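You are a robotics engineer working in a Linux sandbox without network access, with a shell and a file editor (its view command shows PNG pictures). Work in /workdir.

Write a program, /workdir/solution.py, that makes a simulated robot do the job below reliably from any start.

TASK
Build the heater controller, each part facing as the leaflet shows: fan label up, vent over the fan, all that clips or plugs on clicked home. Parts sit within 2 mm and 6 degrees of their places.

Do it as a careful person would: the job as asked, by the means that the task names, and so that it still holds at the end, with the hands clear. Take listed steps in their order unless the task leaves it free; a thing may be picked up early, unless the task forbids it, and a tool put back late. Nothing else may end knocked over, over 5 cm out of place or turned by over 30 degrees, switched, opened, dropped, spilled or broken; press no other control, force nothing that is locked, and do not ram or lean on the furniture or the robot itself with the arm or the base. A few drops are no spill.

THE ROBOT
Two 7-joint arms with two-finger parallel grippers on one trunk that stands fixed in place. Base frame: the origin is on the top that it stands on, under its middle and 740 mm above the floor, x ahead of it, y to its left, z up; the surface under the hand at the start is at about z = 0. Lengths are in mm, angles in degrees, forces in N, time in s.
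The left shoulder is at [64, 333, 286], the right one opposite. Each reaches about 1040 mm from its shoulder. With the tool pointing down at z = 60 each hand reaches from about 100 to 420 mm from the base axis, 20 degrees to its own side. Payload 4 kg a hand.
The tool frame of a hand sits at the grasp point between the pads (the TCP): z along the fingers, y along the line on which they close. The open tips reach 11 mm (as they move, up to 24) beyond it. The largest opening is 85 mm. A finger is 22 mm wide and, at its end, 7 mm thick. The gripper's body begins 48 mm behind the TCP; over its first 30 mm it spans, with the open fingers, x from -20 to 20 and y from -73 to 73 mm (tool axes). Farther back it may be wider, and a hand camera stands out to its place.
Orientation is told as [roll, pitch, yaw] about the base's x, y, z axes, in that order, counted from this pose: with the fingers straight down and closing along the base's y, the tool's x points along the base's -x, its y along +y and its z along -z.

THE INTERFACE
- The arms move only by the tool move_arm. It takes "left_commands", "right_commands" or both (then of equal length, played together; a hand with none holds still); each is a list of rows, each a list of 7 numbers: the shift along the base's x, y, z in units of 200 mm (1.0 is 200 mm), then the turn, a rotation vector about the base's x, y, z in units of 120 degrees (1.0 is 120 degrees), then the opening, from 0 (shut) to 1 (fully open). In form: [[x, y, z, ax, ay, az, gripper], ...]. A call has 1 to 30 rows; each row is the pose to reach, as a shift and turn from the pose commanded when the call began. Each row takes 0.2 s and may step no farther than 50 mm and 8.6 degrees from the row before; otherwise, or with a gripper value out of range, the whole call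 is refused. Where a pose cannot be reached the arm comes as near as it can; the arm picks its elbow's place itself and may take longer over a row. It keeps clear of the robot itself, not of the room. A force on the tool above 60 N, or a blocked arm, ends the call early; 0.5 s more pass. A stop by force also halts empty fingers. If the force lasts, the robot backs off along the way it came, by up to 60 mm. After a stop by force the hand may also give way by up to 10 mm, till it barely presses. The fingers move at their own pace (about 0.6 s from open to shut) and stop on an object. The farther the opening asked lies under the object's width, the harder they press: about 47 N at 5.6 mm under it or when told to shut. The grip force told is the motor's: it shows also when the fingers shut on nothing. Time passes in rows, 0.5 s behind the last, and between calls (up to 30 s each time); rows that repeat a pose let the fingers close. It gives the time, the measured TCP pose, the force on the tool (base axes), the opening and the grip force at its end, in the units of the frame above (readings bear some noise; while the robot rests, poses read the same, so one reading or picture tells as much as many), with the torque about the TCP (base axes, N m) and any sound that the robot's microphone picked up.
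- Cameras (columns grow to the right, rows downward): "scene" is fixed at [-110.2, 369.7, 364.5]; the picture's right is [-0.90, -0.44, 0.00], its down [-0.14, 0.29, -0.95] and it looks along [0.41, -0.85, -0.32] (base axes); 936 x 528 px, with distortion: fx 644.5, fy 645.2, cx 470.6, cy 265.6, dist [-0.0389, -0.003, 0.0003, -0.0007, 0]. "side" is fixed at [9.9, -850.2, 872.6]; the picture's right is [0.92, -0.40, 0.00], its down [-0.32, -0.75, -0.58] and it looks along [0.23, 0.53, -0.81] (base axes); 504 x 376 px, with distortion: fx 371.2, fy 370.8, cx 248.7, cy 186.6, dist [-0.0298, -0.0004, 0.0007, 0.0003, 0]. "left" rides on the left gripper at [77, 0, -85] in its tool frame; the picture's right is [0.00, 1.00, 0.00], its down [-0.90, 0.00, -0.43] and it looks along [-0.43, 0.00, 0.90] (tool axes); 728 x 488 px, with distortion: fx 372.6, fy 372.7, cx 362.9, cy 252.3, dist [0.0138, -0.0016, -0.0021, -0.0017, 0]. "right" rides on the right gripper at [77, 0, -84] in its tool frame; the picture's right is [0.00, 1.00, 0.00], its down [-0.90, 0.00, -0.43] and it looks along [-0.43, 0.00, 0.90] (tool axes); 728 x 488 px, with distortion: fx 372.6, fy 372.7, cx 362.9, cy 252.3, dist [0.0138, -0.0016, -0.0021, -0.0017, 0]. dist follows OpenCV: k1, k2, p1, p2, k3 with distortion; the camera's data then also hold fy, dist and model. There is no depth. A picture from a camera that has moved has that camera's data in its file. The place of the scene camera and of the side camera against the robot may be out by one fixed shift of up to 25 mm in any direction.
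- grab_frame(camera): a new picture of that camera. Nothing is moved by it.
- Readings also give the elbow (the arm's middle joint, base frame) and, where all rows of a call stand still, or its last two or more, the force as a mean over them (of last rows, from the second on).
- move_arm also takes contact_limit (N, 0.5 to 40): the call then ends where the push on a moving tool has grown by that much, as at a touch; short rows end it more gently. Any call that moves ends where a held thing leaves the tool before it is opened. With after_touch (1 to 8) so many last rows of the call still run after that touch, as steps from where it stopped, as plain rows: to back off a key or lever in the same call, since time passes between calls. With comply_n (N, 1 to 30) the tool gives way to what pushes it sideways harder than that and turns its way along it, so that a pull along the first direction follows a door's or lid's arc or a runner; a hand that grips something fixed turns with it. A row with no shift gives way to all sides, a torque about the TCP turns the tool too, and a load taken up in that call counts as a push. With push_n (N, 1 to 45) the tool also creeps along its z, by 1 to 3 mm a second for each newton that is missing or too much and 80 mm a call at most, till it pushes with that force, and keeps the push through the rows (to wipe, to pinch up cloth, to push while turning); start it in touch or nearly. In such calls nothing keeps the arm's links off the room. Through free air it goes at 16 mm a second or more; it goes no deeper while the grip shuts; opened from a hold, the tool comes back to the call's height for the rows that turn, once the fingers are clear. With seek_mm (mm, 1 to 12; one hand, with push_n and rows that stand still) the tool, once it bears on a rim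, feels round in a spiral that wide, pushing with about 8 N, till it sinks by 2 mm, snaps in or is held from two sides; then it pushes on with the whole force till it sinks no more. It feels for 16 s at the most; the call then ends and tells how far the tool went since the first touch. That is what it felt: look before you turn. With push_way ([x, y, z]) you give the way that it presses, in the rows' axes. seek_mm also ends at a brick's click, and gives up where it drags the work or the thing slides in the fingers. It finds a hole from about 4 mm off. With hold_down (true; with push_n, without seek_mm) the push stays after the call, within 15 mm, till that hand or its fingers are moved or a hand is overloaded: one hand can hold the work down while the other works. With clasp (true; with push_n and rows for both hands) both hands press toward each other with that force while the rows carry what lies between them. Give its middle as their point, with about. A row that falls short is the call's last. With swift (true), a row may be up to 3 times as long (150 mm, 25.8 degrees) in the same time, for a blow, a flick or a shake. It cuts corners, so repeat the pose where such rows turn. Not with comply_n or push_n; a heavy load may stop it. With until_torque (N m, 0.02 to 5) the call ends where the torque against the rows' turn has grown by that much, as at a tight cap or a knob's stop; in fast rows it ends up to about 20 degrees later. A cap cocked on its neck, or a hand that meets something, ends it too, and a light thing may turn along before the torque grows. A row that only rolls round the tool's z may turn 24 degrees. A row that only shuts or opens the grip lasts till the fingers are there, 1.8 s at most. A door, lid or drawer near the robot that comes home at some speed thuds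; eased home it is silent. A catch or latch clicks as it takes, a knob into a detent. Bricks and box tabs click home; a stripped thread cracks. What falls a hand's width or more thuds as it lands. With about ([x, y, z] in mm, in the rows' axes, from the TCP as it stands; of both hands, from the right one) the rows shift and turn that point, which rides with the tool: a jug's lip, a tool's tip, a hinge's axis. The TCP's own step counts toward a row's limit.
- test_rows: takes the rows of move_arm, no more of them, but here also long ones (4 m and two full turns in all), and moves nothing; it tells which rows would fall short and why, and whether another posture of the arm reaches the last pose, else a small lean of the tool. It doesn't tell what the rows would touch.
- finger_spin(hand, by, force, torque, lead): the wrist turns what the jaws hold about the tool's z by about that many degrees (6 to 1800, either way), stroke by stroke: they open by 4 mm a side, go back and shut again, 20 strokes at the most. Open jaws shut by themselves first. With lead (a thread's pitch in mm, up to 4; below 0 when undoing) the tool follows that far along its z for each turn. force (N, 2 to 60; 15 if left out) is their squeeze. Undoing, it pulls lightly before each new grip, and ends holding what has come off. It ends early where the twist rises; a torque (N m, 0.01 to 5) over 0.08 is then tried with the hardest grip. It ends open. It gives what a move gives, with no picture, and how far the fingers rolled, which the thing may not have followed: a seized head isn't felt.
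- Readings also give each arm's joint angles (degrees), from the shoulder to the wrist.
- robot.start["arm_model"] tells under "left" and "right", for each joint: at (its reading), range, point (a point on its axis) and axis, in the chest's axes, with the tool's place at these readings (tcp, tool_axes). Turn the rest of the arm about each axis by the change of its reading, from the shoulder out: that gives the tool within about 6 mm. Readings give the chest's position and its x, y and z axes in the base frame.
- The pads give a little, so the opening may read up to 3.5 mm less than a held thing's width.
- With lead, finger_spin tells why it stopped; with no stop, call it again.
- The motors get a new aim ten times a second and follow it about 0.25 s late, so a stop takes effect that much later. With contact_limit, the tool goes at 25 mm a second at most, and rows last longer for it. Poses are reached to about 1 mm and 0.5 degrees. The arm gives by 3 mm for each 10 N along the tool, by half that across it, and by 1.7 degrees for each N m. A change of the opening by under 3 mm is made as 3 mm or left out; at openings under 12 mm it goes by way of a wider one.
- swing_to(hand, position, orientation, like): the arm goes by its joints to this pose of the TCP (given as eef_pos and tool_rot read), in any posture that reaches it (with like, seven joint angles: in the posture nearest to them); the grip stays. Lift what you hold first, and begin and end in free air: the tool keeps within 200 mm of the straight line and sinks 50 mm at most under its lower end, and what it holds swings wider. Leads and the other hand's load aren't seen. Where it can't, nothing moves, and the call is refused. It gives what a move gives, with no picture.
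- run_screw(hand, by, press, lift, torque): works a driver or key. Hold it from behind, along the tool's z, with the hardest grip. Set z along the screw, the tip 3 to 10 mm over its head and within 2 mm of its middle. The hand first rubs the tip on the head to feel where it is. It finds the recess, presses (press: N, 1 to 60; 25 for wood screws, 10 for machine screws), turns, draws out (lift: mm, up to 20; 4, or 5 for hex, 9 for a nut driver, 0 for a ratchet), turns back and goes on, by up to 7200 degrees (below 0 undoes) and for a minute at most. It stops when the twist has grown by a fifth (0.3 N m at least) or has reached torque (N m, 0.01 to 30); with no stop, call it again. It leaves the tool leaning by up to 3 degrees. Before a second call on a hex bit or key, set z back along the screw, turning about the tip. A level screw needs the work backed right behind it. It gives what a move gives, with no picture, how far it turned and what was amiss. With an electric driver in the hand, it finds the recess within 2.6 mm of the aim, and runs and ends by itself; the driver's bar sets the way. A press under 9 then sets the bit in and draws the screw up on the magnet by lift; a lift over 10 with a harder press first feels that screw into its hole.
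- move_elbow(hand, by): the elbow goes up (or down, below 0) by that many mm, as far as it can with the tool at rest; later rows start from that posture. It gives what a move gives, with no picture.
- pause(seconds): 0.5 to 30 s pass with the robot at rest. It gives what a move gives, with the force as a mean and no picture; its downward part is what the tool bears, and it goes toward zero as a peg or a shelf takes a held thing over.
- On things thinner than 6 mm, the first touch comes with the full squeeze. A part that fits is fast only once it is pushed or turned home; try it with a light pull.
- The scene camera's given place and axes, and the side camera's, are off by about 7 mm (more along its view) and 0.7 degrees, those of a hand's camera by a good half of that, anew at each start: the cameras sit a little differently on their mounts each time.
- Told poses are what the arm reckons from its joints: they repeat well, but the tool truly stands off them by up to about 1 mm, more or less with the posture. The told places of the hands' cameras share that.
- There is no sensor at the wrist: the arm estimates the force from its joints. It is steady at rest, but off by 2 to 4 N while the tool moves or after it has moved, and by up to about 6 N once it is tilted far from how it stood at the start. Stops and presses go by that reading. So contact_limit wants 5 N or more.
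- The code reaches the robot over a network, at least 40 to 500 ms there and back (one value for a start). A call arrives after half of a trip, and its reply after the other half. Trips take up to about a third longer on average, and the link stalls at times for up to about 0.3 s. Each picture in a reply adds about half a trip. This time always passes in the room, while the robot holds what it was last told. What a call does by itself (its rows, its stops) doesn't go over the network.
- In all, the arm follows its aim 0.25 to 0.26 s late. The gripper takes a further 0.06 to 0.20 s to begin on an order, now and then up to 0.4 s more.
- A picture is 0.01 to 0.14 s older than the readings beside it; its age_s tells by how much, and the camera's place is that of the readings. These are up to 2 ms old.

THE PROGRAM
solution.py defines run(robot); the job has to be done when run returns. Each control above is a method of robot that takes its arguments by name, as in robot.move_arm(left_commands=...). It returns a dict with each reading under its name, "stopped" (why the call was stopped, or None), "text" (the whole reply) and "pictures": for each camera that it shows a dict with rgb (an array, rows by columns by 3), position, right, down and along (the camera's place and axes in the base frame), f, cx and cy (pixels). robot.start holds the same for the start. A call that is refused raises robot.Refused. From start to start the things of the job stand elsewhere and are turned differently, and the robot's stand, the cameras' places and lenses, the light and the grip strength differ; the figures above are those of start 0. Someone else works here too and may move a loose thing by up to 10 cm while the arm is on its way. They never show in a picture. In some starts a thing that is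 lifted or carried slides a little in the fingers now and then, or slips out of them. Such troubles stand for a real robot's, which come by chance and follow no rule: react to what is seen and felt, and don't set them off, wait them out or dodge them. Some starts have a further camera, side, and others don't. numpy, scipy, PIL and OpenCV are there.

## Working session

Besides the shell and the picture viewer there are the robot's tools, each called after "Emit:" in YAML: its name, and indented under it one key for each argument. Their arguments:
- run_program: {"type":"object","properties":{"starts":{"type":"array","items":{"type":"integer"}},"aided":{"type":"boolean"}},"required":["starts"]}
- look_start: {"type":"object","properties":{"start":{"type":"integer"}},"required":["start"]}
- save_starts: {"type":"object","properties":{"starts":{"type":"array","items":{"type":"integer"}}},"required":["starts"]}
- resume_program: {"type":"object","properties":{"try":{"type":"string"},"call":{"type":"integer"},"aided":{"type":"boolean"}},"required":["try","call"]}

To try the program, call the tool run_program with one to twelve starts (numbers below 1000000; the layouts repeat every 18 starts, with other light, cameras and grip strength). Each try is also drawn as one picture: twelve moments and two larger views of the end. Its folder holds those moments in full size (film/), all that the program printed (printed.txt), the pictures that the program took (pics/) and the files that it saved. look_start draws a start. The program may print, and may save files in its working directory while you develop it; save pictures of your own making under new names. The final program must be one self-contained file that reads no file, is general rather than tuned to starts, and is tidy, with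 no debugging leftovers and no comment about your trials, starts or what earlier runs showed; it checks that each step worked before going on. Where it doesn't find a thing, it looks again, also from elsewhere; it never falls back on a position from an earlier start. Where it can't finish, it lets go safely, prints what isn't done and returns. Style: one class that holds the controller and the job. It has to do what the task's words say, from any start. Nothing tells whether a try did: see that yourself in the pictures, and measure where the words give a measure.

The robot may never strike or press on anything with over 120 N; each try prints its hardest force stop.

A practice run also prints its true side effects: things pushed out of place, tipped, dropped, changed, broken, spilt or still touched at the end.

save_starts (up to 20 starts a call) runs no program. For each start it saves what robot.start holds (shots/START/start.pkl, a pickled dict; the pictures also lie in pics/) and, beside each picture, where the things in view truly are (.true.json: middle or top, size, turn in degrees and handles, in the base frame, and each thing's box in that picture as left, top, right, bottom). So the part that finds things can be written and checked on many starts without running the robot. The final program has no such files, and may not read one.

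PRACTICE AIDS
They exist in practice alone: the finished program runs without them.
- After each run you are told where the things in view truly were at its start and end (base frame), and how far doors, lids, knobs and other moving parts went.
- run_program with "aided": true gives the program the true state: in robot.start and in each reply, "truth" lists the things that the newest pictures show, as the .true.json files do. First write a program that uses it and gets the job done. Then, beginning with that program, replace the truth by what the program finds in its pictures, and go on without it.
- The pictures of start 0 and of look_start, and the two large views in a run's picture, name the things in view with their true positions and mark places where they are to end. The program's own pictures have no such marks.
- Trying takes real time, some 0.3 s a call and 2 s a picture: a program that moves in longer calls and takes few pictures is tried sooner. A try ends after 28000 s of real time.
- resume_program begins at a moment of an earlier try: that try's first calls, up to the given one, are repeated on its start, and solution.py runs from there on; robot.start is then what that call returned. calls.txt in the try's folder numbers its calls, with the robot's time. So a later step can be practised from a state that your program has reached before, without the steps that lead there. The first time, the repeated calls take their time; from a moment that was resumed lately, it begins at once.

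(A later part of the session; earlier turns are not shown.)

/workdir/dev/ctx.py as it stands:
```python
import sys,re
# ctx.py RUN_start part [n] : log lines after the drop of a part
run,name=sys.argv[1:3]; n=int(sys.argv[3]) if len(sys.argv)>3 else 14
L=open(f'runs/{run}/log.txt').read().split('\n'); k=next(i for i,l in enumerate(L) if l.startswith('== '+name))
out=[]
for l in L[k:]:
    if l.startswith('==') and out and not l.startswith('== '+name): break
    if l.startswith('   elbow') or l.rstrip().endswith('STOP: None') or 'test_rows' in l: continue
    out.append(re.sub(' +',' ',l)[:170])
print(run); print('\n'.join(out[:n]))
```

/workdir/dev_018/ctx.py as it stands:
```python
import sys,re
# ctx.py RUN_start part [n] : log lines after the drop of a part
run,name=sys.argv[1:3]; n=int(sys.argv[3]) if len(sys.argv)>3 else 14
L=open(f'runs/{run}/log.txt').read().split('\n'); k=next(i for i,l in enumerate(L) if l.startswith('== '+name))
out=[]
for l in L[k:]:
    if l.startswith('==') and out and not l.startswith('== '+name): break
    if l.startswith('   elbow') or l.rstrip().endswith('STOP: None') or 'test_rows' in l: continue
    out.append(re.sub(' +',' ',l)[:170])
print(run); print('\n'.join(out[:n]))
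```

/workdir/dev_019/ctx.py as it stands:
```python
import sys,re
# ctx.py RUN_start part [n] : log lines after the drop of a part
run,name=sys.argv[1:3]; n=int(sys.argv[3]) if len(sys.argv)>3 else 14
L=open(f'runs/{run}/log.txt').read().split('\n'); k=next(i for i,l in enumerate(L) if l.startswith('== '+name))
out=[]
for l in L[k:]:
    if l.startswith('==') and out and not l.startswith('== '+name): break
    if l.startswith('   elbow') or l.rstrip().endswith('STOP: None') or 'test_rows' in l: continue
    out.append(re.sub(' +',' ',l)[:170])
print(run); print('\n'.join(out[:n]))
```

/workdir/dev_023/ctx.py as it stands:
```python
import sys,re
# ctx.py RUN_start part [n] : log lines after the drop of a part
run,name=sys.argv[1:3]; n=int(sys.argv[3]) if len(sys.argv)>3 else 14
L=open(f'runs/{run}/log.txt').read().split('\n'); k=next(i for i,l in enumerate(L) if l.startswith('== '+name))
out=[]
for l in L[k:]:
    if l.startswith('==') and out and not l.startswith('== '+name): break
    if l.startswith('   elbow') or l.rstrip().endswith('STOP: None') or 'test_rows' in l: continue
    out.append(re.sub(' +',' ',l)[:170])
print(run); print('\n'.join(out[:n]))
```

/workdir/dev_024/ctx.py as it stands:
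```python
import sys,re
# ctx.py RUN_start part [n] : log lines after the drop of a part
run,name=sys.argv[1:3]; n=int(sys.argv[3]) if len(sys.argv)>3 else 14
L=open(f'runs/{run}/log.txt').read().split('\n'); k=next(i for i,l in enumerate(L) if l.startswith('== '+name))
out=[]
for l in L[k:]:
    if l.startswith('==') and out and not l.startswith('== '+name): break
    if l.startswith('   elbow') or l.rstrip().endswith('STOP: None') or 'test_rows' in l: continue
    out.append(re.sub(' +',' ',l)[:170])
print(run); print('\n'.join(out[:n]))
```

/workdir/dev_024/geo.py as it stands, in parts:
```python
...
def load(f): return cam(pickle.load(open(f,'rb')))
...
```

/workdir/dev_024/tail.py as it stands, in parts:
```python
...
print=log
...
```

Emit:
run_program:
  starts: [60,61,62,64,65,66,68,69,70,71,72,110]

```text
start 60: the program ran to its end; ended at 1216 s after 844 calls; force stops 0; side effects: none; picture: runs/025_start60/film.png
truly, at the start (base frame, mm): controller base middle [324.0, -412.0, 13.0], turned -90.0 degrees; controller board middle [372.0, -245.0, 17.0], turned -90.0 degrees; cooling fan middle [62.0, -675.0, 10.0], turned 83.0 degrees; power module middle [326.0, -580.0, 11.0], turned -113.0 degrees; humidity sensor middle [244.0, -541.0, 12.0], turned 68.0 degrees; board spacer middle [195.0, -452.0, 5.0], turned 63.0 degrees; board spacer middle [51.0, -428.0, 5.0], turned 8.0 degrees; board spacer middle [196.0, -276.0, 5.0], turned 131.0 degrees; board spacer middle [438.0, -144.0, 5.0], turned 31.0 degrees; board clip middle [228.0, -105.0, 6.0], turned -70.0 degrees; board clip middle [236.0, -497.0, 6.0], turned -157.0 degrees; board clip middle [282.0, -230.0, 6.0], turned -156.0 degrees; board clip middle [462.0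, -338.0, 6.0], turned -22.0 degrees; relay middle [412.0, -519.0, 8.0], turned -38.0 degrees; relay middle [114.0, -403.0, 8.0], turned 45.0 degrees; radio module middle [237.0, -161.0, 9.0], turned 108.0 degrees
truly, at the end (base frame, mm): controller base middle [326.0, -412.0, 13.0], turned -91.0 degrees; controller board middle [327.0, -385.0, 19.0], turned -91.0 degrees; cooling fan middle [352.0, -472.0, 15.0], turned 89.0 degrees; power module middle [296.0, -459.0, 16.0], turned -91.0 degrees; humidity sensor middle [295.0, -487.0, 17.0], turned 89.0 degrees; board spacer middle [347.0, -430.0, 10.0], turned 63.0 degrees; board spacer middle [305.0, -429.0, 10.0], turned 22.0 degrees; board spacer middle [306.0, -339.0, 10.0], turned 127.0 degrees; board clip middle [348.0, -340.0, 23.0], turned -116.0 degrees; board clip middle [305.0, -429.0, 23.0], turned -98.0 degrees; board clip middle [306.0, -339.0, 23.0], turned 173.0 degrees; board clip middle [347.0, -430.0, 23.0], turned -23.0 degrees; relay middle [327.0, -356.0, 28.0], turned -90.0 degrees; relay middle [327.0, -376.0, 28.0], turned -91.0 degrees; radio module middle [326.0, -397.0, 25.0], turned -91.0 degrees; terminal plug middle [326.0, -415.0, 26.0], turned -90.0 degrees

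start 61: the program ran to its end; ended at 1747 s after 1204 calls; force stops 0; side effects: none; picture: runs/025_start61/film.png
truly, at the start (base frame, mm): controller base middle [275.0, 60.0, 13.0], turned -90.0 degrees; controller board middle [351.0, 276.0, 17.0], turned -77.0 degrees; cooling fan middle [151.0, 77.0, 10.0], turned -92.0 degrees; power module middle [110.0, -48.0, 11.0], turned -167.0 degrees; humidity sensor middle [110.0, -266.0, 12.0], turned 12.0 degrees; board spacer middle [456.0, 368.0, 5.0], turned 57.0 degrees; board spacer middle [276.0, 420.0, 5.0], turned 112.0 degrees; board spacer middle [203.0, 314.0, 5.0], turned 77.0 degrees; board spacer middle [307.0, 193.0, 5.0], turned 11.0 degrees; board clip middle [426.0, 137.0, 6.0], turned -143.0 degrees; board clip middle [297.0, -104.0, 6.0], turned 180.0 degrees; board clip middle [162.0, 137.0, 6.0], turned -139.0 degrees; board clip middle [379.0, 69.0, 6.0], turned -53.0 degrees; relay middle [199.0, 263.0, 8.0], turned 128.0 degrees; relay middle [204.0, 202.0, 8.0], turned -59.0 degrees; radio module middle [144.0, 260.0, 9.0], turned -139.0 degrees
truly, at the end (base frame, mm): controller base middle [274.0, 63.0, 13.0], turned -90.0 degrees; controller board middle [274.0, 92.0, 19.0], turned -90.0 degrees; cooling fan middle [300.0, 5.0, 15.0], turned -90.0 degrees; power module middle [245.0, 16.0, 16.0], turned -90.0 degrees; board spacer middle [295.0, 46.0, 10.0], turned -3.0 degrees; board spacer middle [295.0, 136.0, 10.0], turned 1.0 degrees; board clip middle [295.0, 46.0, 23.0], turned -38.0 degrees; board clip middle [253.0, 136.0, 23.0], turned -166.0 degrees; board clip middle [295.0, 136.0, 23.0], turned -54.0 degrees; relay middle [274.0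, 101.0, 28.0], turned 90.0 degrees; radio module middle [274.0, 80.0, 25.0], turned -89.0 degrees; terminal plug middle [274.0, 61.0, 26.0], turned 90.0 degrees; controller hood middle [274.0, 63.0, 32.0], turned -90.0 degrees; display module middle [274.0, 63.0, 57.0], turned -90.0 degrees; red control knob middle [245.0, 1.0, 56.0], turned -119.0 degrees; red control knob middle [244.0, 125.0, 56.0], turned 59.0 degrees

start 62: the program ran to its end; ended at 1277 s after 815 calls; force stops 0; side effects: none; picture: runs/025_start62/film.png
truly, at the start (base frame, mm): controller base middle [328.0, 135.0, 13.0], turned -134.0 degrees; controller board middle [477.0, 230.0, 17.0], turned -135.0 degrees; cooling fan middle [107.0, 86.0, 10.0], turned 98.0 degrees; power module middle [167.0, 142.0, 11.0], turned -151.0 degrees; humidity sensor middle [154.0, 208.0, 12.0], turned 147.0 degrees; board spacer middle [562.0, 334.0, 5.0], turned 11.0 degrees; board spacer middle [561.0, 404.0, 5.0], turned 75.0 degrees; board spacer middle [365.0, 390.0, 5.0], turned 68.0 degrees; board spacer middle [193.0, 301.0, 5.0], turned 88.0 degrees; board clip middle [499.0, 394.0, 6.0], turned 53.0 degrees; board clip middle [375.0, 355.0, 6.0], turned -146.0 degrees; board clip middle [492.0, 517.0, 6.0], turned 158.0 degrees; board clip middle [445.0, 342.0, 6.0], turned 158.0 degrees; relay middle [223.0, 392.0, 8.0], turned -132.0 degrees; relay middle [430.0, 276.0, 8.0], turned 143.0 degrees; radio module middle [197.0, 240.0, 9.0], turned -84.0 degrees
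truly, at the end (base frame, mm): controller base middle [330.0, 135.0, 13.0], turned -135.0 degrees; controller board middle [350.0, 155.0, 19.0], turned -135.0 degrees; cooling fan middle [307.0, 75.0, 15.0], turned 45.0 degrees; power module middle [275.0, 123.0, 16.0], turned -135.0 degrees; humidity sensor middle [256.0, 103.0, 17.0], turned -135.0 degrees; board spacer middle [333.0, 108.0, 10.0], turned 21.0 degrees; board spacer middle [396.0, 172.0, 10.0], turned 56.0 degrees; board clip middle [367.0, 201.0, 23.0], turned 22.0 degrees; board clip middle [396.0, 171.0, 23.0], turned -178.0 degrees; board clip middle [303.0, 138.0, 23.0], turned 112.0 degrees; board clip middle [333.0, 108.0, 23.0], turned 112.0 degrees; relay middle [370.0, 176.0, 28.0], turned -134.0 degrees; relay middle [356.0, 161.0, 29.0], turned -135.0 degrees; radio module middle [341.0, 147.0, 25.0], turned -135.0 degrees; terminal plug middle [328.0, 134.0, 27.0], turned 45.0 degrees; controller hood middle [330.0, 135.0, 32.0], turned -135.0 degrees

start 64: the program ran to its end; ended at 1408 s after 1066 calls; force stops 0; side effects: none; picture: runs/025_start64/film.png
truly, at the start (base frame, mm): controller base middle [323.0, -330.0, 13.0], turned 88.0 degrees; controller board middle [407.0, -134.0, 17.0], turned -106.0 degrees; cooling fan middle [107.0, -431.0, 10.0], turned -67.0 degrees; power module middle [173.0, -578.0, 11.0], turned -162.0 degrees; humidity sensor middle [381.0, -519.0, 12.0], turned -174.0 degrees; board spacer middle [228.0, -470.0, 5.0], turned -51.0 degrees; board spacer middle [181.0, -258.0, 5.0], turned -52.0 degrees; board spacer middle [109.0, -115.0, 5.0], turned -141.0 degrees; board spacer middle [142.0, -103.0, 5.0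], turned -82.0 degrees; board clip middle [287.0, -73.0, 6.0], turned 173.0 degrees; board clip middle [167.0, -423.0, 6.0], turned -96.0 degrees; board clip middle [159.0, -214.0, 6.0], turned 14.0 degrees; board clip middle [395.0, 10.0, 6.0], turned 178.0 degrees; relay middle [218.0, -324.0, 8.0], turned 95.0 degrees; relay middle [490.0, -35.0, 8.0], turned -70.0 degrees; radio module middle [44.0, -76.0, 9.0], turned 163.0 degrees
truly, at the end (base frame, mm): controller base middle [329.0, -328.0, 13.0], turned 89.0 degrees; controller board middle [328.0, -356.0, 19.0], turned 88.0 degrees; power module middle [360.0, -281.0, 16.0], turned -91.0 degrees; humidity sensor middle [360.0, -253.0, 17.0], turned -91.0 degrees; board spacer middle [348.0, -402.0, 10.0], turned 39.0 degrees; board spacer middle [350.0, -312.0, 10.0], turned -41.0 degrees; board spacer middle [308.0, -311.0, 10.0], turned -128.0 degrees; board spacer middle [306.0, -401.0, 10.0], turned 163.0 degrees; board clip middle [306.0, -401.0, 23.0], turned 111.0 degrees; board clip middle [350.0, -312.0, 23.0], turned -99.0 degrees; board clip middle [308.0, -311.0, 23.0], turned 62.0 degrees; board clip middle [348.0, -402.0, 23.0], turned 117.0 degrees; relay middle [328.0, -365.0, 28.0], turned 88.0 degrees; relay middle [327.0, -385.0, 28.0], turned 88.0 degrees; radio module middle [328.0, -344.0, 25.0], turned 88.0 degrees; terminal plug middle [329.0, -326.0, 26.0], turned -91.0 degrees

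start 65: the program ran to its end; ended at 1089 s after 873 calls; force stops 0; side effects: none; picture: runs/025_start65/film.png
truly, at the start (base frame, mm): controller base middle [325.0, -390.0, 13.0], turned -90.0 degrees; controller board middle [364.0, -179.0, 17.0], turned -67.0 degrees; cooling fan middle [72.0, -507.0, 10.0], turned -75.0 degrees; power module middle [227.0, -556.0, 11.0], turned -113.0 degrees; humidity sensor middle [305.0, -585.0, 12.0], turned -64.0 degrees; board spacer middle [458.0, -472.0, 5.0], turned -78.0 degrees; board spacer middle [348.0, -543.0, 5.0], turned 59.0 degrees; board spacer middle [212.0, -283.0, 5.0], turned 77.0 degrees; board spacer middle [484.0, -245.0, 5.0], turned -110.0 degrees; board clip middle [213.0, -112.0, 6.0], turned 122.0 degrees; board clip middle [204.0, -397.0, 6.0], turned 98.0 degrees; board clip middle [160.0, -418.0, 6.0], turned -94.0 degrees; board clip middle [521.0, -109.0, 6.0], turned 5.0 degrees; relay middle [256.0, -87.0, 8.0], turned 137.0 degrees; relay middle [242.0, -168.0, 8.0], turned -134.0 degrees; radio module middle [481.0, -411.0, 9.0], turned 120.0 degrees
truly, at the end (base frame, mm): controller base middle [328.0, -392.0, 13.0], turned -91.0 degrees; controller board middle [329.0, -364.0, 19.0], turned -91.0 degrees; power module middle [298.0, -438.0, 16.0], turned -91.0 degrees; humidity sensor middle [298.0, -467.0, 17.0], turned -91.0 degrees; board spacer middle [349.0, -409.0, 10.0], turned -78.0 degrees; board spacer middle [350.0, -319.0, 10.0], turned 103.0 degrees; board spacer middle [308.0, -318.0, 10.0], turned 73.0 degrees; board spacer middle [307.0, -408.0, 10.0], turned -173.0 degrees; board clip middle [308.0, -318.0, 23.0], turned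 61.0 degrees; board clip middle [349.0, -409.0, 23.0], turned 113.0 degrees; board clip middle [307.0, -408.0, 23.0], turned -24.0 degrees; board clip middle [350.0, -319.0, 23.0], turned -27.0 degrees; relay middle [329.0, -355.0, 28.0], turned -91.0 degrees; relay middle [329.0, -335.0, 29.0], turned -90.0 degrees; radio module middle [329.0, -376.0, 25.0], turned -91.0 degrees; terminal plug middle [329.0, -395.0, 27.0], turned -90.0 degrees

start 66: the program ran to its end; ended at 1231 s after 867 calls; force stops 0; side effects: none; picture: runs/025_start66/film.png
truly, at the start (base frame, mm): controller base middle [205.0, 6.0, 13.0], turned -86.0 degrees; controller board middle [248.0, 180.0, 17.0], turned -75.0 degrees; cooling fan middle [257.0, -382.0, 10.0], turned -139.0 degrees; power module middle [26.0, -231.0, 11.0], turned -100.0 degrees; humidity sensor middle [91.0, -70.0, 12.0], turned -133.0 degrees; board spacer middle [112.0, 207.0, 5.0], turned -91.0 degrees; board spacer middle [147.0, -135.0, 5.0], turned 63.0 degrees; board spacer middle [352.0, 222.0, 5.0], turned -51.0 degrees; board spacer middle [167.0, 163.0, 5.0], turned 35.0 degrees; board clip middle [325.0, -172.0, 6.0], turned -74.0 degrees; board clip middle [281.0, 298.0, 6.0], turned -73.0 degrees; board clip middle [43.0, 189.0, 6.0], turned -109.0 degrees; board clip middle [173.0, 282.0, 6.0], turned -128.0 degrees; relay middle [373.0, -29.0, 8.0], turned -144.0 degrees; relay middle [344.0, -94.0, 8.0], turned -125.0 degrees; radio module middle [335.0, 89.0, 9.0], turned -20.0 degrees
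truly, at the end (base frame, mm): controller base middle [207.0, 6.0, 13.0], turned -86.0 degrees; controller board middle [205.0, 33.0, 19.0], turned -86.0 degrees; cooling fan middle [237.0, -52.0, 15.0], turned -176.0 degrees; power module middle [180.0, -44.0, 16.0], turned -86.0 degrees; humidity sensor middle [182.0, -72.0, 17.0], turned -86.0 degrees; board spacer middle [229.0, -10.0, 10.0], turned -58.0 degrees; board spacer middle [187.0, -13.0, 10.0], turned 72.0 degrees; board clip middle [181.0, 77.0, 23.0], turned -24.0 degrees; board clip middle [223.0, 80.0, 23.0], turned -83.0 degrees; board clip middle [229.0, -10.0, 23.0], turned -134.0 degrees; board clip middle [187.0, -13.0, 23.0], turned -94.0 degrees; relay middle [205.0, 43.0, 28.0], turned -86.0 degrees; relay middle [203.0, 62.0, 28.0], turned -86.0 degrees; radio module middle [206.0, 21.0, 25.0], turned -86.0 degrees; terminal plug middle [208.0, 3.0, 26.0], turned -86.0 degrees; controller hood middle [207.0, 6.0, 32.0], turned -86.0 degrees

start 68: the program ran to its end; ended at 1140 s after 944 calls; force stops 0; side effects: none; picture: runs/025_start68/film.png
truly, at the start (base frame, mm): controller base middle [333.0, -422.0, 13.0], turned -85.0 degrees; controller board middle [434.0, -245.0, 17.0], turned -102.0 degrees; cooling fan middle [72.0, -651.0, 10.0], turned -45.0 degrees; power module middle [52.0, -569.0, 11.0], turned -170.0 degrees; humidity sensor middle [235.0, -832.0, 12.0], turned 49.0 degrees; board spacer middle [175.0, -405.0, 5.0], turned -104.0 degrees; board spacer middle [191.0, -288.0, 5.0], turned -112.0 degrees; board spacer middle [152.0, -176.0, 5.0], turned -179.0 degrees; board spacer middle [460.0, -158.0, 5.0], turned -49.0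 degrees; board clip middle [233.0, -258.0, 6.0], turned 86.0 degrees; board clip middle [127.0, -568.0, 6.0], turned 104.0 degrees; board clip middle [456.0, -340.0, 6.0], turned -157.0 degrees; board clip middle [265.0, -78.0, 6.0], turned 86.0 degrees; relay middle [295.0, -241.0, 8.0], turned -35.0 degrees; relay middle [359.0, -49.0, 8.0], turned -62.0 degrees; radio module middle [61.0, -224.0, 9.0], turned 53.0 degrees
truly, at the end (base frame, mm): controller base middle [335.0, -423.0, 13.0], turned -85.0 degrees; controller board middle [332.0, -395.0, 19.0], turned -85.0 degrees; cooling fan middle [366.0, -479.0, 15.0], turned 5.0 degrees; power module middle [309.0, -472.0, 16.0], turned -85.0 degrees; humidity sensor middle [311.0, -501.0, 17.0], turned 95.0 degrees; board spacer middle [315.0, -442.0, 10.0], turned -130.0 degrees; board clip middle [315.0, -442.0, 23.0], turned 76.0 degrees; board clip middle [307.0, -352.0, 23.0], turned 169.0 degrees; board clip middle [357.0, -438.0, 23.0], turned -153.0 degrees; relay middle [329.0, -366.0, 28.0], turned 95.0 degrees; relay middle [331.0, -386.0, 28.0], turned 95.0 degrees; terminal plug middle [334.0, -426.0, 27.0], turned -85.0 degrees; controller hood middle [335.0, -423.0, 32.0], turned -85.0 degrees; display module middle [335.0, -423.0, 58.0], turned -85.0 degrees; red control knob middle [299.0, -364.0, 56.0], turned 134.0 degrees; red control knob middle [310.0, -487.0, 56.0], turned 50.0 degrees

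start 69: the program ran to its end; ended at 995 s after 855 calls; force stops 0; side effects: none; picture: runs/025_start69/film.png
truly, at the start (base frame, mm): controller base middle [299.0, -466.0, 13.0], turned -89.0 degrees; controller board middle [387.0, -207.0, 17.0], turned -87.0 degrees; cooling fan middle [137.0, -488.0, 10.0], turned 1.0 degrees; power module middle [54.0, -548.0, 11.0], turned -34.0 degrees; humidity sensor middle [279.0, -828.0, 12.0], turned 7.0 degrees; board spacer middle [309.0, -38.0, 5.0], turned 99.0 degrees; board spacer middle [456.0, -241.0, 5.0], turned 92.0 degrees; board spacer middle [312.0, -196.0, 5.0], turned -115.0 degrees; board spacer middle [154.0, -265.0, 5.0], turned 77.0 degrees; board clip middle [496.0, -216.0, 6.0], turned 111.0 degrees; board clip middle [281.0, -256.0, 6.0], turned 137.0 degrees; board clip middle [252.0, -301.0, 6.0], turned 14.0 degrees; board clip middle [237.0, -348.0, 6.0], turned 7.0 degrees; relay middle [463.0, -393.0, 8.0], turned -85.0 degrees; relay middle [531.0, -173.0, 8.0], turned 11.0 degrees; radio module middle [229.0, -102.0, 9.0], turned 111.0 degrees
truly, at the end (base frame, mm): controller base middle [297.0, -465.0, 13.0], turned -90.0 degrees; controller board middle [297.0, -437.0, 19.0], turned -90.0 degrees; cooling fan middle [323.0, -523.0, 15.0], turned 0.0 degrees; power module middle [268.0, -512.0, 16.0], turned -90.0 degrees; humidity sensor middle [268.0, -540.0, 17.0], turned 91.0 degrees; relay middle [297.0, -428.0, 28.0], turned -90.0 degrees; relay middle [297.0, -408.0, 28.0], turned -90.0 degrees; radio module middle [297.0, -449.0, 25.0], turned -90.0 degrees; terminal plug middle [297.0, -467.0, 27.0], turned -89.0 degrees; controller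 hood middle [297.0, -465.0, 32.0], turned -90.0 degrees; display module middle [297.0, -465.0, 57.0], turned -89.0 degrees; red control knob middle [268.0, -527.0, 56.0], turned 146.0 degrees; red control knob middle [267.0, -403.0, 56.0], turned 142.0 degrees; ball cage middle [275.0, 715.0, 7.0], turned -80.0 degrees; race disc middle [275.0, 580.0, 7.0], turned -90.0 degrees; desiccant pod middle [385.0, 725.0, 20.0], turned -90.0 degrees

start 70: the program ran to its end; ended at 1159 s after 920 calls; force stops 0; side effects: none; picture: runs/025_start70/film.png
truly, at the start (base frame, mm): controller base middle [330.0, 38.0, 13.0], turned -90.0 degrees; controller board middle [375.0, 200.0, 17.0], turned -90.0 degrees; cooling fan middle [262.0, -133.0, 10.0], turned -157.0 degrees; power module middle [83.0, 78.0, 11.0], turned 78.0 degrees; humidity sensor middle [269.0, -276.0, 12.0], turned -119.0 degrees; board spacer middle [207.0, -19.0, 5.0], turned 43.0 degrees; board spacer middle [515.0, 375.0, 5.0], turned -142.0 degrees; board spacer middle [219.0, 127.0, 5.0], turned 57.0 degrees; board spacer middle [343.0, 386.0, 5.0], turned 35.0 degrees; board clip middle [322.0, 217.0, 6.0], turned -142.0 degrees; board clip middle [435.0, -8.0, 6.0], turned 172.0 degrees; board clip middle [154.0, 69.0, 6.0], turned 11.0 degrees; board clip middle [236.0, 204.0, 6.0], turned 20.0 degrees; relay middle [436.0, 109.0, 8.0], turned -150.0 degrees; relay middle [271.0, 329.0, 8.0], turned 168.0 degrees; radio module middle [269.0, 267.0, 9.0], turned -57.0 degrees
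truly, at the end (base frame, mm): controller base middle [330.0, 37.0, 13.0], turned -90.0 degrees; controller board middle [331.0, 65.0, 19.0], turned -90.0 degrees; cooling fan middle [356.0, -22.0, 15.0], turned 180.0 degrees; power module middle [300.0, -10.0, 16.0], turned 90.0 degrees; humidity sensor middle [300.0, -38.0, 17.0], turned -90.0 degrees; board spacer middle [310.0, 110.0, 10.0], turned 42.0 degrees; board spacer middle [309.0, 20.0, 10.0], turned 157.0 degrees; board spacer middle [352.0, 110.0, 10.0], turned 40.0 degrees; board spacer middle [351.0, 20.0, 10.0], turned -25.0 degrees; board clip middle [351.0, 110.0, 23.0], turned -158.0 degrees; board clip middle [351.0, 20.0, 23.0], turned -174.0 degrees; board clip middle [309.0, 110.0, 23.0], turned 40.0 degrees; board clip middle [309.0, 20.0, 23.0], turned 6.0 degrees; relay middle [331.0, 74.0, 28.0], turned -89.0 degrees; relay middle [331.0, 94.0, 28.0], turned -90.0 degrees; radio module middle [331.0, 53.0, 25.0], turned -90.0 degrees

start 71: the program ran to its end; ended at 1136 s after 858 calls; force stops 0; side effects: none; picture: runs/025_start71/film.png
truly, at the start (base frame, mm): controller base middle [308.0, 131.0, 13.0], turned -135.0 degrees; controller board middle [461.0, 224.0, 17.0], turned -142.0 degrees; cooling fan middle [97.0, 90.0, 10.0], turned -70.0 degrees; power module middle [106.0, -7.0, 11.0], turned 49.0 degrees; humidity sensor middle [142.0, 271.0, 12.0], turned 37.0 degrees; board spacer middle [596.0, 391.0, 5.0], turned -14.0 degrees; board spacer middle [440.0, 300.0, 5.0], turned -83.0 degrees; board spacer middle [385.0, 322.0, 5.0], turned -141.0 degrees; board spacer middle [486.0, 474.0, 5.0], turned -21.0 degrees; board clip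 middle [417.0, 357.0, 6.0], turned -97.0 degrees; board clip middle [345.0, 7.0, 6.0], turned 67.0 degrees; board clip middle [175.0, 129.0, 6.0], turned 17.0 degrees; board clip middle [631.0, 162.0, 6.0], turned 114.0 degrees; relay middle [633.0, 241.0, 8.0], turned 26.0 degrees; relay middle [454.0, 79.0, 8.0], turned -55.0 degrees; radio module middle [310.0, 335.0, 9.0], turned 80.0 degrees
truly, at the end (base frame, mm): controller base middle [308.0, 129.0, 13.0], turned -136.0 degrees; controller board middle [328.0, 149.0, 19.0], turned -136.0 degrees; cooling fan middle [284.0, 69.0, 15.0], turned -136.0 degrees; power module middle [253.0, 118.0, 16.0], turned 44.0 degrees; humidity sensor middle [233.0, 99.0, 17.0], turned 44.0 degrees; board clip middle [375.0, 164.0, 23.0], turned -127.0 degrees; board clip middle [346.0, 195.0, 23.0], turned 66.0 degrees; board clip middle [310.0, 102.0, 23.0], turned 1.0 degrees; board clip middle [281.0, 132.0, 23.0], turned 68.0 degrees; relay middle [349.0, 169.0, 28.0], turned -135.0 degrees; relay middle [335.0, 155.0, 28.0], turned -136.0 degrees; radio module middle [320.0, 140.0, 25.0], turned -136.0 degrees; terminal plug middle [306.0, 128.0, 26.0], turned -137.0 degrees; controller hood middle [308.0, 129.0, 32.0], turned -136.0 degrees; display module middle [308.0, 129.0, 57.0], turned -136.0 degrees; red control knob middle [242.0, 108.0, 56.0], turned 10.0 degrees

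start 72: the program ran to its end; ended at 1115 s after 880 calls; force stops 0; side effects: none; picture: runs/025_start72/film.png
truly, at the start (base frame, mm): controller base middle [325.0, -390.0, 13.0], turned -90.0 degrees; controller board middle [357.0, -176.0, 17.0], turned -94.0 degrees; cooling fan middle [287.0, -604.0, 10.0], turned 165.0 degrees; power module middle [398.0, -587.0, 11.0], turned 98.0 degrees; humidity sensor middle [200.0, -419.0, 12.0], turned 145.0 degrees; board spacer middle [180.0, -357.0, 5.0], turned -125.0 degrees; board spacer middle [241.0, -295.0, 5.0], turned 35.0 degrees; board spacer middle [442.0, -153.0, 5.0], turned 76.0 degrees; board spacer middle [237.0, -369.0, 5.0], turned -38.0 degrees; board clip middle [105.0, -433.0, 6.0], turned 68.0 degrees; board clip middle [174.0, -30.0, 6.0], turned 100.0 degrees; board clip middle [231.0, -215.0, 6.0], turned -161.0 degrees; board clip middle [448.0, -340.0, 6.0], turned -82.0 degrees; relay middle [190.0, -317.0, 8.0], turned 30.0 degrees; relay middle [410.0, -396.0, 8.0], turned -135.0 degrees; radio module middle [425.0, -93.0, 9.0], turned 17.0 degrees
truly, at the end (base frame, mm): controller base middle [326.0, -393.0, 13.0], turned -90.0 degrees; controller board middle [327.0, -365.0, 19.0], turned -90.0 degrees; cooling fan middle [352.0, -452.0, 15.0], turned 180.0 degrees; power module middle [296.0, -439.0, 16.0], turned 90.0 degrees; humidity sensor middle [296.0, -467.0, 17.0], turned 90.0 degrees; board spacer middle [306.0, -409.0, 10.0], turned -100.0 degrees; board spacer middle [306.0, -319.0, 10.0], turned -39.0 degrees; board spacer middle [348.0, -320.0, 10.0], turned 62.0 degrees; board spacer middle [348.0, -409.0, 10.0], turned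 -32.0 degrees; board clip middle [305.0, -410.0, 23.0], turned 143.0 degrees; board clip middle [348.0, -320.0, 23.0], turned 39.0 degrees; board clip middle [306.0, -320.0, 23.0], turned -162.0 degrees; board clip middle [347.0, -410.0, 23.0], turned -98.0 degrees; relay middle [327.0, -356.0, 28.0], turned -90.0 degrees; relay middle [327.0, -336.0, 28.0], turned -90.0 degrees; radio module middle [327.0, -377.0, 25.0], turned -90.0 degrees

start 110: the program ran to its end; ended at 1351 s after 1032 calls; force stops 0; side effects: none; picture: runs/025_start110/film.png
truly, at the start (base frame, mm): controller base middle [207.0, 114.0, 13.0], turned -139.0 degrees; controller board middle [400.0, 256.0, 17.0], turned -145.0 degrees; cooling fan middle [152.0, 352.0, 10.0], turned -52.0 degrees; power module middle [-8.0, -88.0, 11.0], turned 170.0 degrees; humidity sensor middle [33.0, 109.0, 12.0], turned 141.0 degrees; board spacer middle [235.0, 329.0, 5.0], turned -17.0 degrees; board spacer middle [99.0, 273.0, 5.0], turned 47.0 degrees; board spacer middle [610.0, 258.0, 5.0], turned -169.0 degrees; board spacer middle [540.0, 165.0, 5.0], turned 115.0 degrees; board clip middle [351.0, 321.0, 6.0], turned -56.0 degrees; board clip middle [95.0, 47.0, 6.0], turned 17.0 degrees; board clip middle [461.0, 215.0, 6.0], turned 69.0 degrees; board clip middle [255.0, 248.0, 6.0], turned -138.0 degrees; relay middle [456.0, 447.0, 8.0], turned 141.0 degrees; relay middle [296.0, 416.0, 8.0], turned 70.0 degrees; radio module middle [619.0, 130.0, 9.0], turned 64.0 degrees
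truly, at the end (base frame, mm): controller base middle [206.0, 112.0, 13.0], turned -139.0 degrees; controller board middle [226.0, 131.0, 19.0], turned -139.0 degrees; cooling fan middle [178.0, 54.0, 15.0], turned -139.0 degrees; power module middle [150.0, 104.0, 16.0], turned -139.0 degrees; humidity sensor middle [129.0, 86.0, 17.0], turned -139.0 degrees; board spacer middle [275.0, 144.0, 10.0], turned -37.0 degrees; board spacer middle [179.0, 117.0, 10.0], turned 121.0 degrees; board spacer middle [207.0, 85.0, 10.0], turned 143.0 degrees; board spacer middle [247.0, 176.0, 10.0], turned 127.0 degrees; board clip middle [207.0, 85.0, 23.0], turned -120.0 degrees; board clip middle [179.0, 117.0, 23.0], turned -1.0 degrees; board clip middle [274.0, 144.0, 23.0], turned 80.0 degrees; board clip middle [247.0, 176.0, 23.0], turned -142.0 degrees; relay middle [248.0, 150.0, 28.0], turned -138.0 degrees; radio module middle [217.0, 123.0, 25.0], turned -139.0 degrees; terminal plug middle [203.0, 111.0, 26.0], turned -140.0 degrees
```

```bash
cd /workdir && python3 dev/sum.py 025 1100; ls runs/025_start60 | grep -v '^[vos][0-9]' 
```

```text
start60  spa. spa. spa. spa. boa. cli.! cli! cli! cli! rel>.! rel>.! rad.! plu>.! fan. sen. pow. hoo.! dis! kno! kno! END t 1215.4 real 1950 calls 844
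start61  spa. spa. spa. spa[DROP][N:spacer 0.55][I:spacer 0.68][DROP][N:spacer 0.60][I:spacer 0.57]>.>[DROP][N:spacer 0.47][I:spacer 0.63]. boa. cli! cli! cli! cli! rel>.[N:relay 0.52][I:relay 0.58].! rel>[DROP][N:relay 0.56][I:relay 0.58]>.! rad>.! plu>.>..! fan. sen[DROP][N:sensor 0.70][I:sensor 0.65]>.>.[I:sensor 0.61]. pow. hoo.! dis! kno! kno! END t 1746.8 real 2461 calls 1204
start62  spa. spa. spa. spa. boa. cli! cli! cli! cli! rel>.! rel>.. rad[short]U! plu>.! fan. sen. pow. hoo.! dis. kno! kno! END t 1276.3 real 1886 calls 815
start64  spa. spa. spa. spa. boa. cli! cli! cli[N:clip 0.83][I:clip 0.71]! cli.! rel>.[short]U! rel>.! rad>..! plu>[short][T:right arm fell short].[I:plug 0.64]>.U>.! fanU. sen. pow. hoo! dis! kno! kno! END t 1407.8 real 2140 calls 1066
start65  spa. spa. spa. spa. boa. cli.! cli! cli! cli! rel>.! rel>..! rad.! plu>.! fan[T:fingers did not close on it][N:fan 0.76][I:fan 0.68]. sen. pow. hoo.! dis! kno! kno! END t 1089.0 real 1662 calls 873
start66  spa. spa. spa. spa. boa. cli! cli! cli! cli! rel>.! rel>.>..! rad! plu>.! fan. sen. pow>.. hoo! dis! kno! kno! END t 1231.1 real 2092 calls 867
start68  spa. spa. spa. spa. boa. cli! cli! cli! cli! rel>.[N:relay 0.54][I:relay 0.64]! rel>.>.[T:there is no free way for right hand].U[I:relay 0.66].! rad>.! plu>.! fan. sen. pow. hoo! dis! kno! kno! END t 1139.7 real 1605 calls 944
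start69  spa. spa. spa. spa. boa. cli! cli! cli.! cli! rel>.! rel>.>.! rad.! plu>.! fan. sen. pow. hoo.! dis! kno! kno! END t 995.0 real 1683 calls 855
start70  spa. spa. spa. spa. boa. cli.! cli! cli! cli! rel>..! relU>.>.! rad! plu>.! fanU. sen. pow. hoo.! dis! kno! kno.! END t 1159.0 real 1931 calls 920
start71  spa. spa. spa. spa. boa. cli! cli! cli! cli! rel>.U.! rel>.! rad! plu>.! fan. sen. pow>.. hoo.! dis! kno! kno! END t 1136.2 real 1957 calls 858
start72  spa. spa. spa. spa. boa. cli! cli! cli! cli! rel>.>.! rel>.>.! rad.! plu>.! fan. sen. pow. hoo! dis! kno! kno.! END t 1114.7 real 1649 calls 880
start110  spa. spa. spa. spa. boa. cli! cli! cli! cli! rel>.! rel>[T:fingers did not close on it][N:relay 0.75][I:relay 0.67]>.! rad>.! plu>.>.! fan>[T:right arm was stopped: stopped in row 13 (righ].[I:fan 0.67]. sen. pow>.>[N:power 0.49][I:power 0.60]>.. hoo.! dis! kno! kno! END t 1350.9 real 2156 calls 1032
calls.txt
film
film.png
ground.pkl
log.txt
pics
printed.txt
solution.py
```

```bash
cd /workdir && python3 dev/ctx.py 025_start62 relay 1 | cut -c1-420 | tail -14; echo ------; python3 dev/ctx.py 025_start62 display | cut -c1-420; echo ------; python3 dev/ctx.py 025_start110 fan | cut -c1-330
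```

```text
025_start62
== relay #333 t=527.1 real=952
------
025_start62
== display #704 t=1102.6 real=1662
 PLAN #707 display left dir=270 tilt=0 cost=1.0 direct spin 0 [572. 196. 34.] -> [331. 134. 82.]
 v71 refit display s=0.77 d [1.32 1.49 0. ] -0.39 z 0.0
 v72 held display slide=0.3 q=0.77 gap 27.9
 v72 refit assembly s=0.75 d [ 0.55 0.98 -0.5 ] -0.17 z 0.33
 v72 refit hood s=0.68 d [0. 0. 0.] 0.0 z 5.33
 push [-0.06 0.2 ] 8.4:0 7.5:4 6.7:9 6.2:13 5.3:16 4.9:20 4.3:24(-3,3) 3.5:28 | left [-1.06 0.2 1.07] [-1. 2. -4.]
 v73 refit assembly s=0.86 d [-1. 0.1 -0.04] -0.02 z 0.29
 v73 seated display q=0.91 a=0.90 [0.01 0.02 0. ] -0.2
------
025_start110
== fan #652 t=845.7 real=1423
 PLAN #653 fan right dir=0 tilt=39 cost=7.2 stage roll 0 [158. 344. 33.] -> [381. 132. 33.]
 v67 refit fan s=0.65 d [-0.88 0.14 0. ] -0.33 z 0.0
 #664 t=867.0 {} [379.9, 132.0, 70.0] F [0.1, 0.2, 1.0] gap 40.0 STOP: stopped in row 13 (right hand): the arm was blocked (upper arm on something outside); the commanded
 TROUBLE the right arm was stopped: stopped in row 13 (right hand): the arm was blocked (upper arm on something outside); the commanded pose is now the measured one
 v68 staged fan slide=0.1 q=0.83 gap 40.0
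 push 4.9:0 2.5:0 0.4:0 -0.1:4 -0.0:8 | left [ 0.77 -0.4 0.1 ] [1. 2. 1.]
 v71 INSPECT fan 0.67 views 3 [393. 140. 0.] up [-0. 0. 1.] was [ 0. -0. 1.]
 PLAN #693 fan right dir=180 tilt=0 cost=0.1 direct spin -90 [393. 140. 32.] -> [178. 53. 36.]
 v72 refit fan s=0.69 d [-0.02 0.21 0. ] 0.21 z 0.0
 v73 held fan slide=-0.3 q=0.71 gap 40.0
 v73 refit assembly s=0.49 d [ 0.35 0.18 -0.16] -0.02 z -1.6
 push [-0.14 -0.02] 7.4:0 6.4:2 2.9:0 1.6:8 1.6:9 | left [ 0.16 -0.52 1.7 ] [-0. 1. 0.]
 v74 refit assembly s=0.52 d [-0.45 -0.36 0.35] -0.04 z -1.24
```

```bash
cd /workdir && cat dev/ctx.py; python3 dev/ctx.py 025_start64 plug | cut -c1-300; echo -----; grep -n "no free way" -B12 -A6 runs/025_start68/log.txt | cut -c1-260
```

```text
import sys,re
# ctx.py RUN_start part [n] : log lines after the drop of a part
run,name=sys.argv[1:3]; n=int(sys.argv[3]) if len(sys.argv)>3 else 14
L=open(f'runs/{run}/log.txt').read().split('\n'); k=next(i for i,l in enumerate(L) if l.startswith('== '+name))
out=[]
for l in L[k:]:
    if l.startswith('==') and out and not l.startswith('== '+name): break
    if l.startswith('   elbow') or l.rstrip().endswith('STOP: None') or 'test_rows' in l: continue
    out.append(re.sub(' +',' ',l)[:170])
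print(run); print('\n'.join(out[:n]))
025_start64
== plug #589 t=809.7 real=1313
 PLAN #590 plug right dir=270 tilt=45 cost=8.4 stage roll -90 [ 431. -274. 26.] -> [ 295. -105. 27.]
 v59 refit plug s=0.62 d [-0.4 -0.45 0. ] 0.1 z 6.0
 #602 t=831.9 {} [316.1, -118.7, 83.5] F [-0.7, 0.7, 1.4] gap 22.0 STOP: None ('SHORT', [109.7, 45.4, 57.4, 130.5, 173.9, -23.8, -88.0])
 TROUBLE the right arm fell short
 v60 staged plug slide=0.3 q=0.63 gap 22.0
 push 4.7:2 2.8:-0 0.5:-0 -0.2:6 | left [-0.36 -0.26 -0.19] [0. 0. 1.]
 v63 INSPECT plug 0.64 views 3 [ 445. -251. 6.] up [-1. -0. -0.] was [ 1. 0. -0.]
 PLAN #723 plug left dir=None tilt=15 cost=0.7 stage roll 0 [ 435. -256. 28.] -> [315. -78. 28.]
 v64 refit plug s=0.59 d [ 0.3 -0.03 0. ] -0.09 z 6.0
 v65 staged plug slide=-0.2 q=0.53 gap 20.0
 push 4.5:0 2.2:0 0.2:-0 -0.0:3 -0.0:8 | left [ 0.27 -0.9 -0.01] [-1. 1. 1.]
 UNTWIST right [-45.5, 58.5, 100.3, 91.3, 122.2, -98.1, -175.5] [-88.6, 16.4, 2.2, 79.1, -0.4, 84.8, 0.4]
 PLAN #758 plug left dir=270 tilt=-39 cost=8.2 stage roll 90 [311. -95. 27.] -> [ 306. -145. 25.]
-----
114-   elbow right t=582.7 [83.4, 42.0, 15.0, 138.8, -68.2, -35.1, -5.2]
115-  v52 staged relay slide=-0.7 q=0.40 gap 18.9
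116-  push 4.9:-0 2.3:-1 1.5:2 1.4:7 | left [-0.65 -0.05  1.45] [ 0. -0. -0.]
117- PLAN #482 relay right dir=90 tilt=0 cost=1.6 direct spin 0 [376. -64.  37.] -> [ 330. -388.   54.]
118-   elbow right t=595.9 [28.1, 33.7, -17.4, 110.2, -163.9, -38.6, 124.9]
119-  v53 refit relay s=0.55 d [ 0.06 -0.15  0.  ] -0.55 z 0.0
120-   test_rows: right hand would fall short: row 14, 15, 16 (row 14: joint 6, 7 at its end ; short by 9.0 mm and 3.0 degrees; another posture of the arm reaches the last pose)
121-   test_rows: right hand would fall short: row 15, 16, 17 (row 15: joint 6, 7 at its end ; short by 23.0 mm and 6.0 degrees; another posture of the arm reaches the last pose)
122-   test_rows: right hand would fall short: row 15, 16, 17 (row 15: joint 6, 7 at its end ; short by 6.0 mm and 2.0 degrees; another posture of the arm reaches the last pose)
123-   test_rows: right hand would fall short: row 14, 15, 16, 17 (row 14: joint 6, 7 at its end ; short by 9.0 mm and 3.0 degrees; another posture of the arm reaches the last pose)
124-   test_rows: right hand would fall short: row 15, 16, 17, 18 (row 15: joint 6, 7 at its end ; short by 22.0 mm and 6.0 degrees; another posture of the arm reaches the last pose)
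125-   test_rows: right hand would fall short: row 15, 16, 17, 18 (row 15: joint 6, 7 at its end ; short by 5.0 mm and 2.0 degrees; another posture of the arm reaches the last pose)
126:  TROUBLE there is no free way for the right hand
127-   elbow right t=608.4 [26.6, 29.2, -18.7, 108.0, -167.3, -44.9, 127.6]
128-   elbow right t=610.9 [30.2, 34.0, -13.8, 110.8, -167.1, -36.5, 127.7]
129-  v54 staged relay slide=-0.7 q=0.65 gap 18.9
130-  push 5.0:-0 2.7:0 0.5:0 0.1:4 -0.0:10 | left [0.35 0.25 0.1 ] [1. 0. 1.]
131-  UNTWIST right [21.3, 35.3, -26.9, 110.2, -155.8, -39.9, 117.6] [45.1, 16.0, 0.6, 79.7, -0.3, 84.1, 0.3]
132-  v57 INSPECT relay 0.66 views 3 [380. -64.   0.] up [ 0. -0.  1.] was [-0. -0.  1.]
```

```bash
cd /workdir && grep -n "== fan" -A22 runs/025_start110/log.txt | cut -c1-330; sed -n 655,668p runs/025_start110/calls.txt | cut -c1-200; grep -l "on something outside" runs/*/log.txt; grep -h "on something" runs/02*/log.txt | grep STOP | cut -c1-200; python3 - <<'EOF'
import pickle
for k in (67,68):
    d=pickle.load(open(f'runs/025_start110/v{k:03d}.pkl','rb')); s=d['state']
    print({k:v for k,v in s.items() if 'joint' in k or 'elbow' in k or 'eef' in k or 'rot' in k})
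EOF
```

```text
168:== fan #652 t=845.7 real=1423
169- PLAN #653 fan right dir=0 tilt=39 cost=7.2 stage roll 0 [158. 344.  33.] -> [381. 132.  33.]
170-   elbow right t=855.8 [57.2, 55.3, -18.6, 79.8, -36.3, 32.5, 91.0]
171-  v67 refit fan s=0.65 d [-0.88  0.14  0.  ] -0.33 z 0.0
172-   #664 t=867.0 {} [379.9, 132.0, 70.0] F [0.1, 0.2, 1.0] gap 40.0 STOP: stopped in row 13 (right hand): the arm was blocked (upper arm on something outside); the commanded pose is no  
173-  TROUBLE the right arm was stopped: stopped in row 13 (right hand): the arm was blocked (upper arm on something outside); the commanded pose is now the measured one
174-   #665 t=868.3 {} [379.9, 132.4, 111.1] F [2.1, -0.2, 0.9] gap 40.0 STOP: None  
175-   elbow right t=871.4 [44.1, 34.6, -12.0, 120.3, -7.8, -12.8, 17.1]
176-   #668 t=872.7 {} [387.1, 132.6, 71.4] F [0.7, -0.4, 1.6] gap 40.0 STOP: None  
177-  v68 staged fan slide=0.1 q=0.83 gap 40.0
178-   #671 t=875.2 {} [388.1, 131.4, 40.5] F [0.3, -1.2, 1.5] gap 40.0 STOP: None  
179-   #672 t=876.1 {} [388.1, 131.4, 38.5] F [0.9, -1.0, 1.6] gap 40.0 STOP: None  
180-   #673 t=877.0 {} [387.9, 131.3, 36.1] F [1.2, -1.0, 2.0] gap 40.0 STOP: None  
181-   #674 t=877.9 {} [387.9, 131.4, 34.0] F [1.1, 0.3, 1.7] gap 40.0 STOP: None  
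182-   #675 t=878.7 {} [387.9, 131.4, 33.5] F [0.3, 0.1, 5.0] gap 40.0 STOP: None  
183-   #676 t=879.6 {} [388.1, 131.6, 33.6] F [-0.7, -1.7, 10.0] gap 40.0 STOP: None  
184-   #677 t=880.5 {} [388.2, 131.5, 33.7] F [1.1, 0.3, 2.9] gap 40.0 STOP: None  
185-  push 4.9:0 2.5:0 0.4:0 -0.1:4 -0.0:8 | left [ 0.77 -0.4   0.1 ] [1. 2. 1.]
186-   #678 t=882.0 {} [388.1, 131.5, 33.6] F [1.2, 0.5, 2.7] gap 46.4 STOP: None  
187-   #679 t=883.0 {} [387.6, 131.1, 78.8] F [0.1, 0.9, 0.6] gap 46.4 STOP: None  
188-   #681 t=885.6 {} [408.2, 166.7, 104.6] F [-2.2, -0.5, -0.5] gap 85.1 STOP: None  
189-   #685 t=890.4 {} [421.3, 129.3, 105.2] F [-2.6, -0.1, 0.1] gap 85.1 STOP: None  
190-   #689 t=896.8 {} [374.6, 157.1, 104.6] F [-1.7, -0.9, 0.8] gap 85.1 STOP: None  
655 852.1 s move_arm
656 855.8 s move_elbow
657 857.0 s pause
658 857.2 s grab_frame
659 858.3 s move_arm
660 860.4 s move_arm
661 862.0 s move_arm
662 863.1 s move_arm
663 863.3 s test_rows
664 867.0 s move_arm
665 868.3 s move_arm
666 871.4 s move_elbow
667 871.7 s test_rows
668 872.7 s move_arm
runs/017_start38/log.txt
runs/025_start110/log.txt
   #664 t=867.0 {} [379.9, 132.0, 70.0] F [0.1, 0.2, 1.0] gap 40.0 STOP: stopped in row 13 (right hand): the arm was blocked (upper arm on something outside); the commanded pose is no  
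{'left_eef_pos': [59.5, 790.0, 230.0], 'left_tool_rot': [-0.1, 0.3, -0.1], 'left_joint angles': [-69.6, 25.9, 30.3, 90.7, -13.5, 67.2, -77.2], 'left_elbow': [119.1, 507.0, 663.0], 'right_eef_pos': [157.8, 343.6, 77.7], 'right_tool_rot': [-0.2, 38.7, -52.1], 'right_joint angles': [57.2, 55.3, -18.7, 79.8, -36.2, 32.5, 91.0], 'right_elbow': [252.0, -43.0, 526.9]}
{'left_eef_pos': [59.5, 789.9, 230.0], 'left_tool_rot': [-0.1, 0.3, -0.1], 'left_joint angles': [-69.6, 25.9, 30.3, 90.7, -13.5, 67.2, -77.2], 'left_elbow': [119.1, 507.0, 663.0], 'right_eef_pos': [387.1, 132.5, 71.4], 'right_tool_rot': [-0.2, 39.2, -120.2], 'right_joint angles': [42.0, 41.0, -13.5, 120.7, -5.9, -19.8, 16.9], 'right_elbow': [268.0, -149.9, 604.0]}
```

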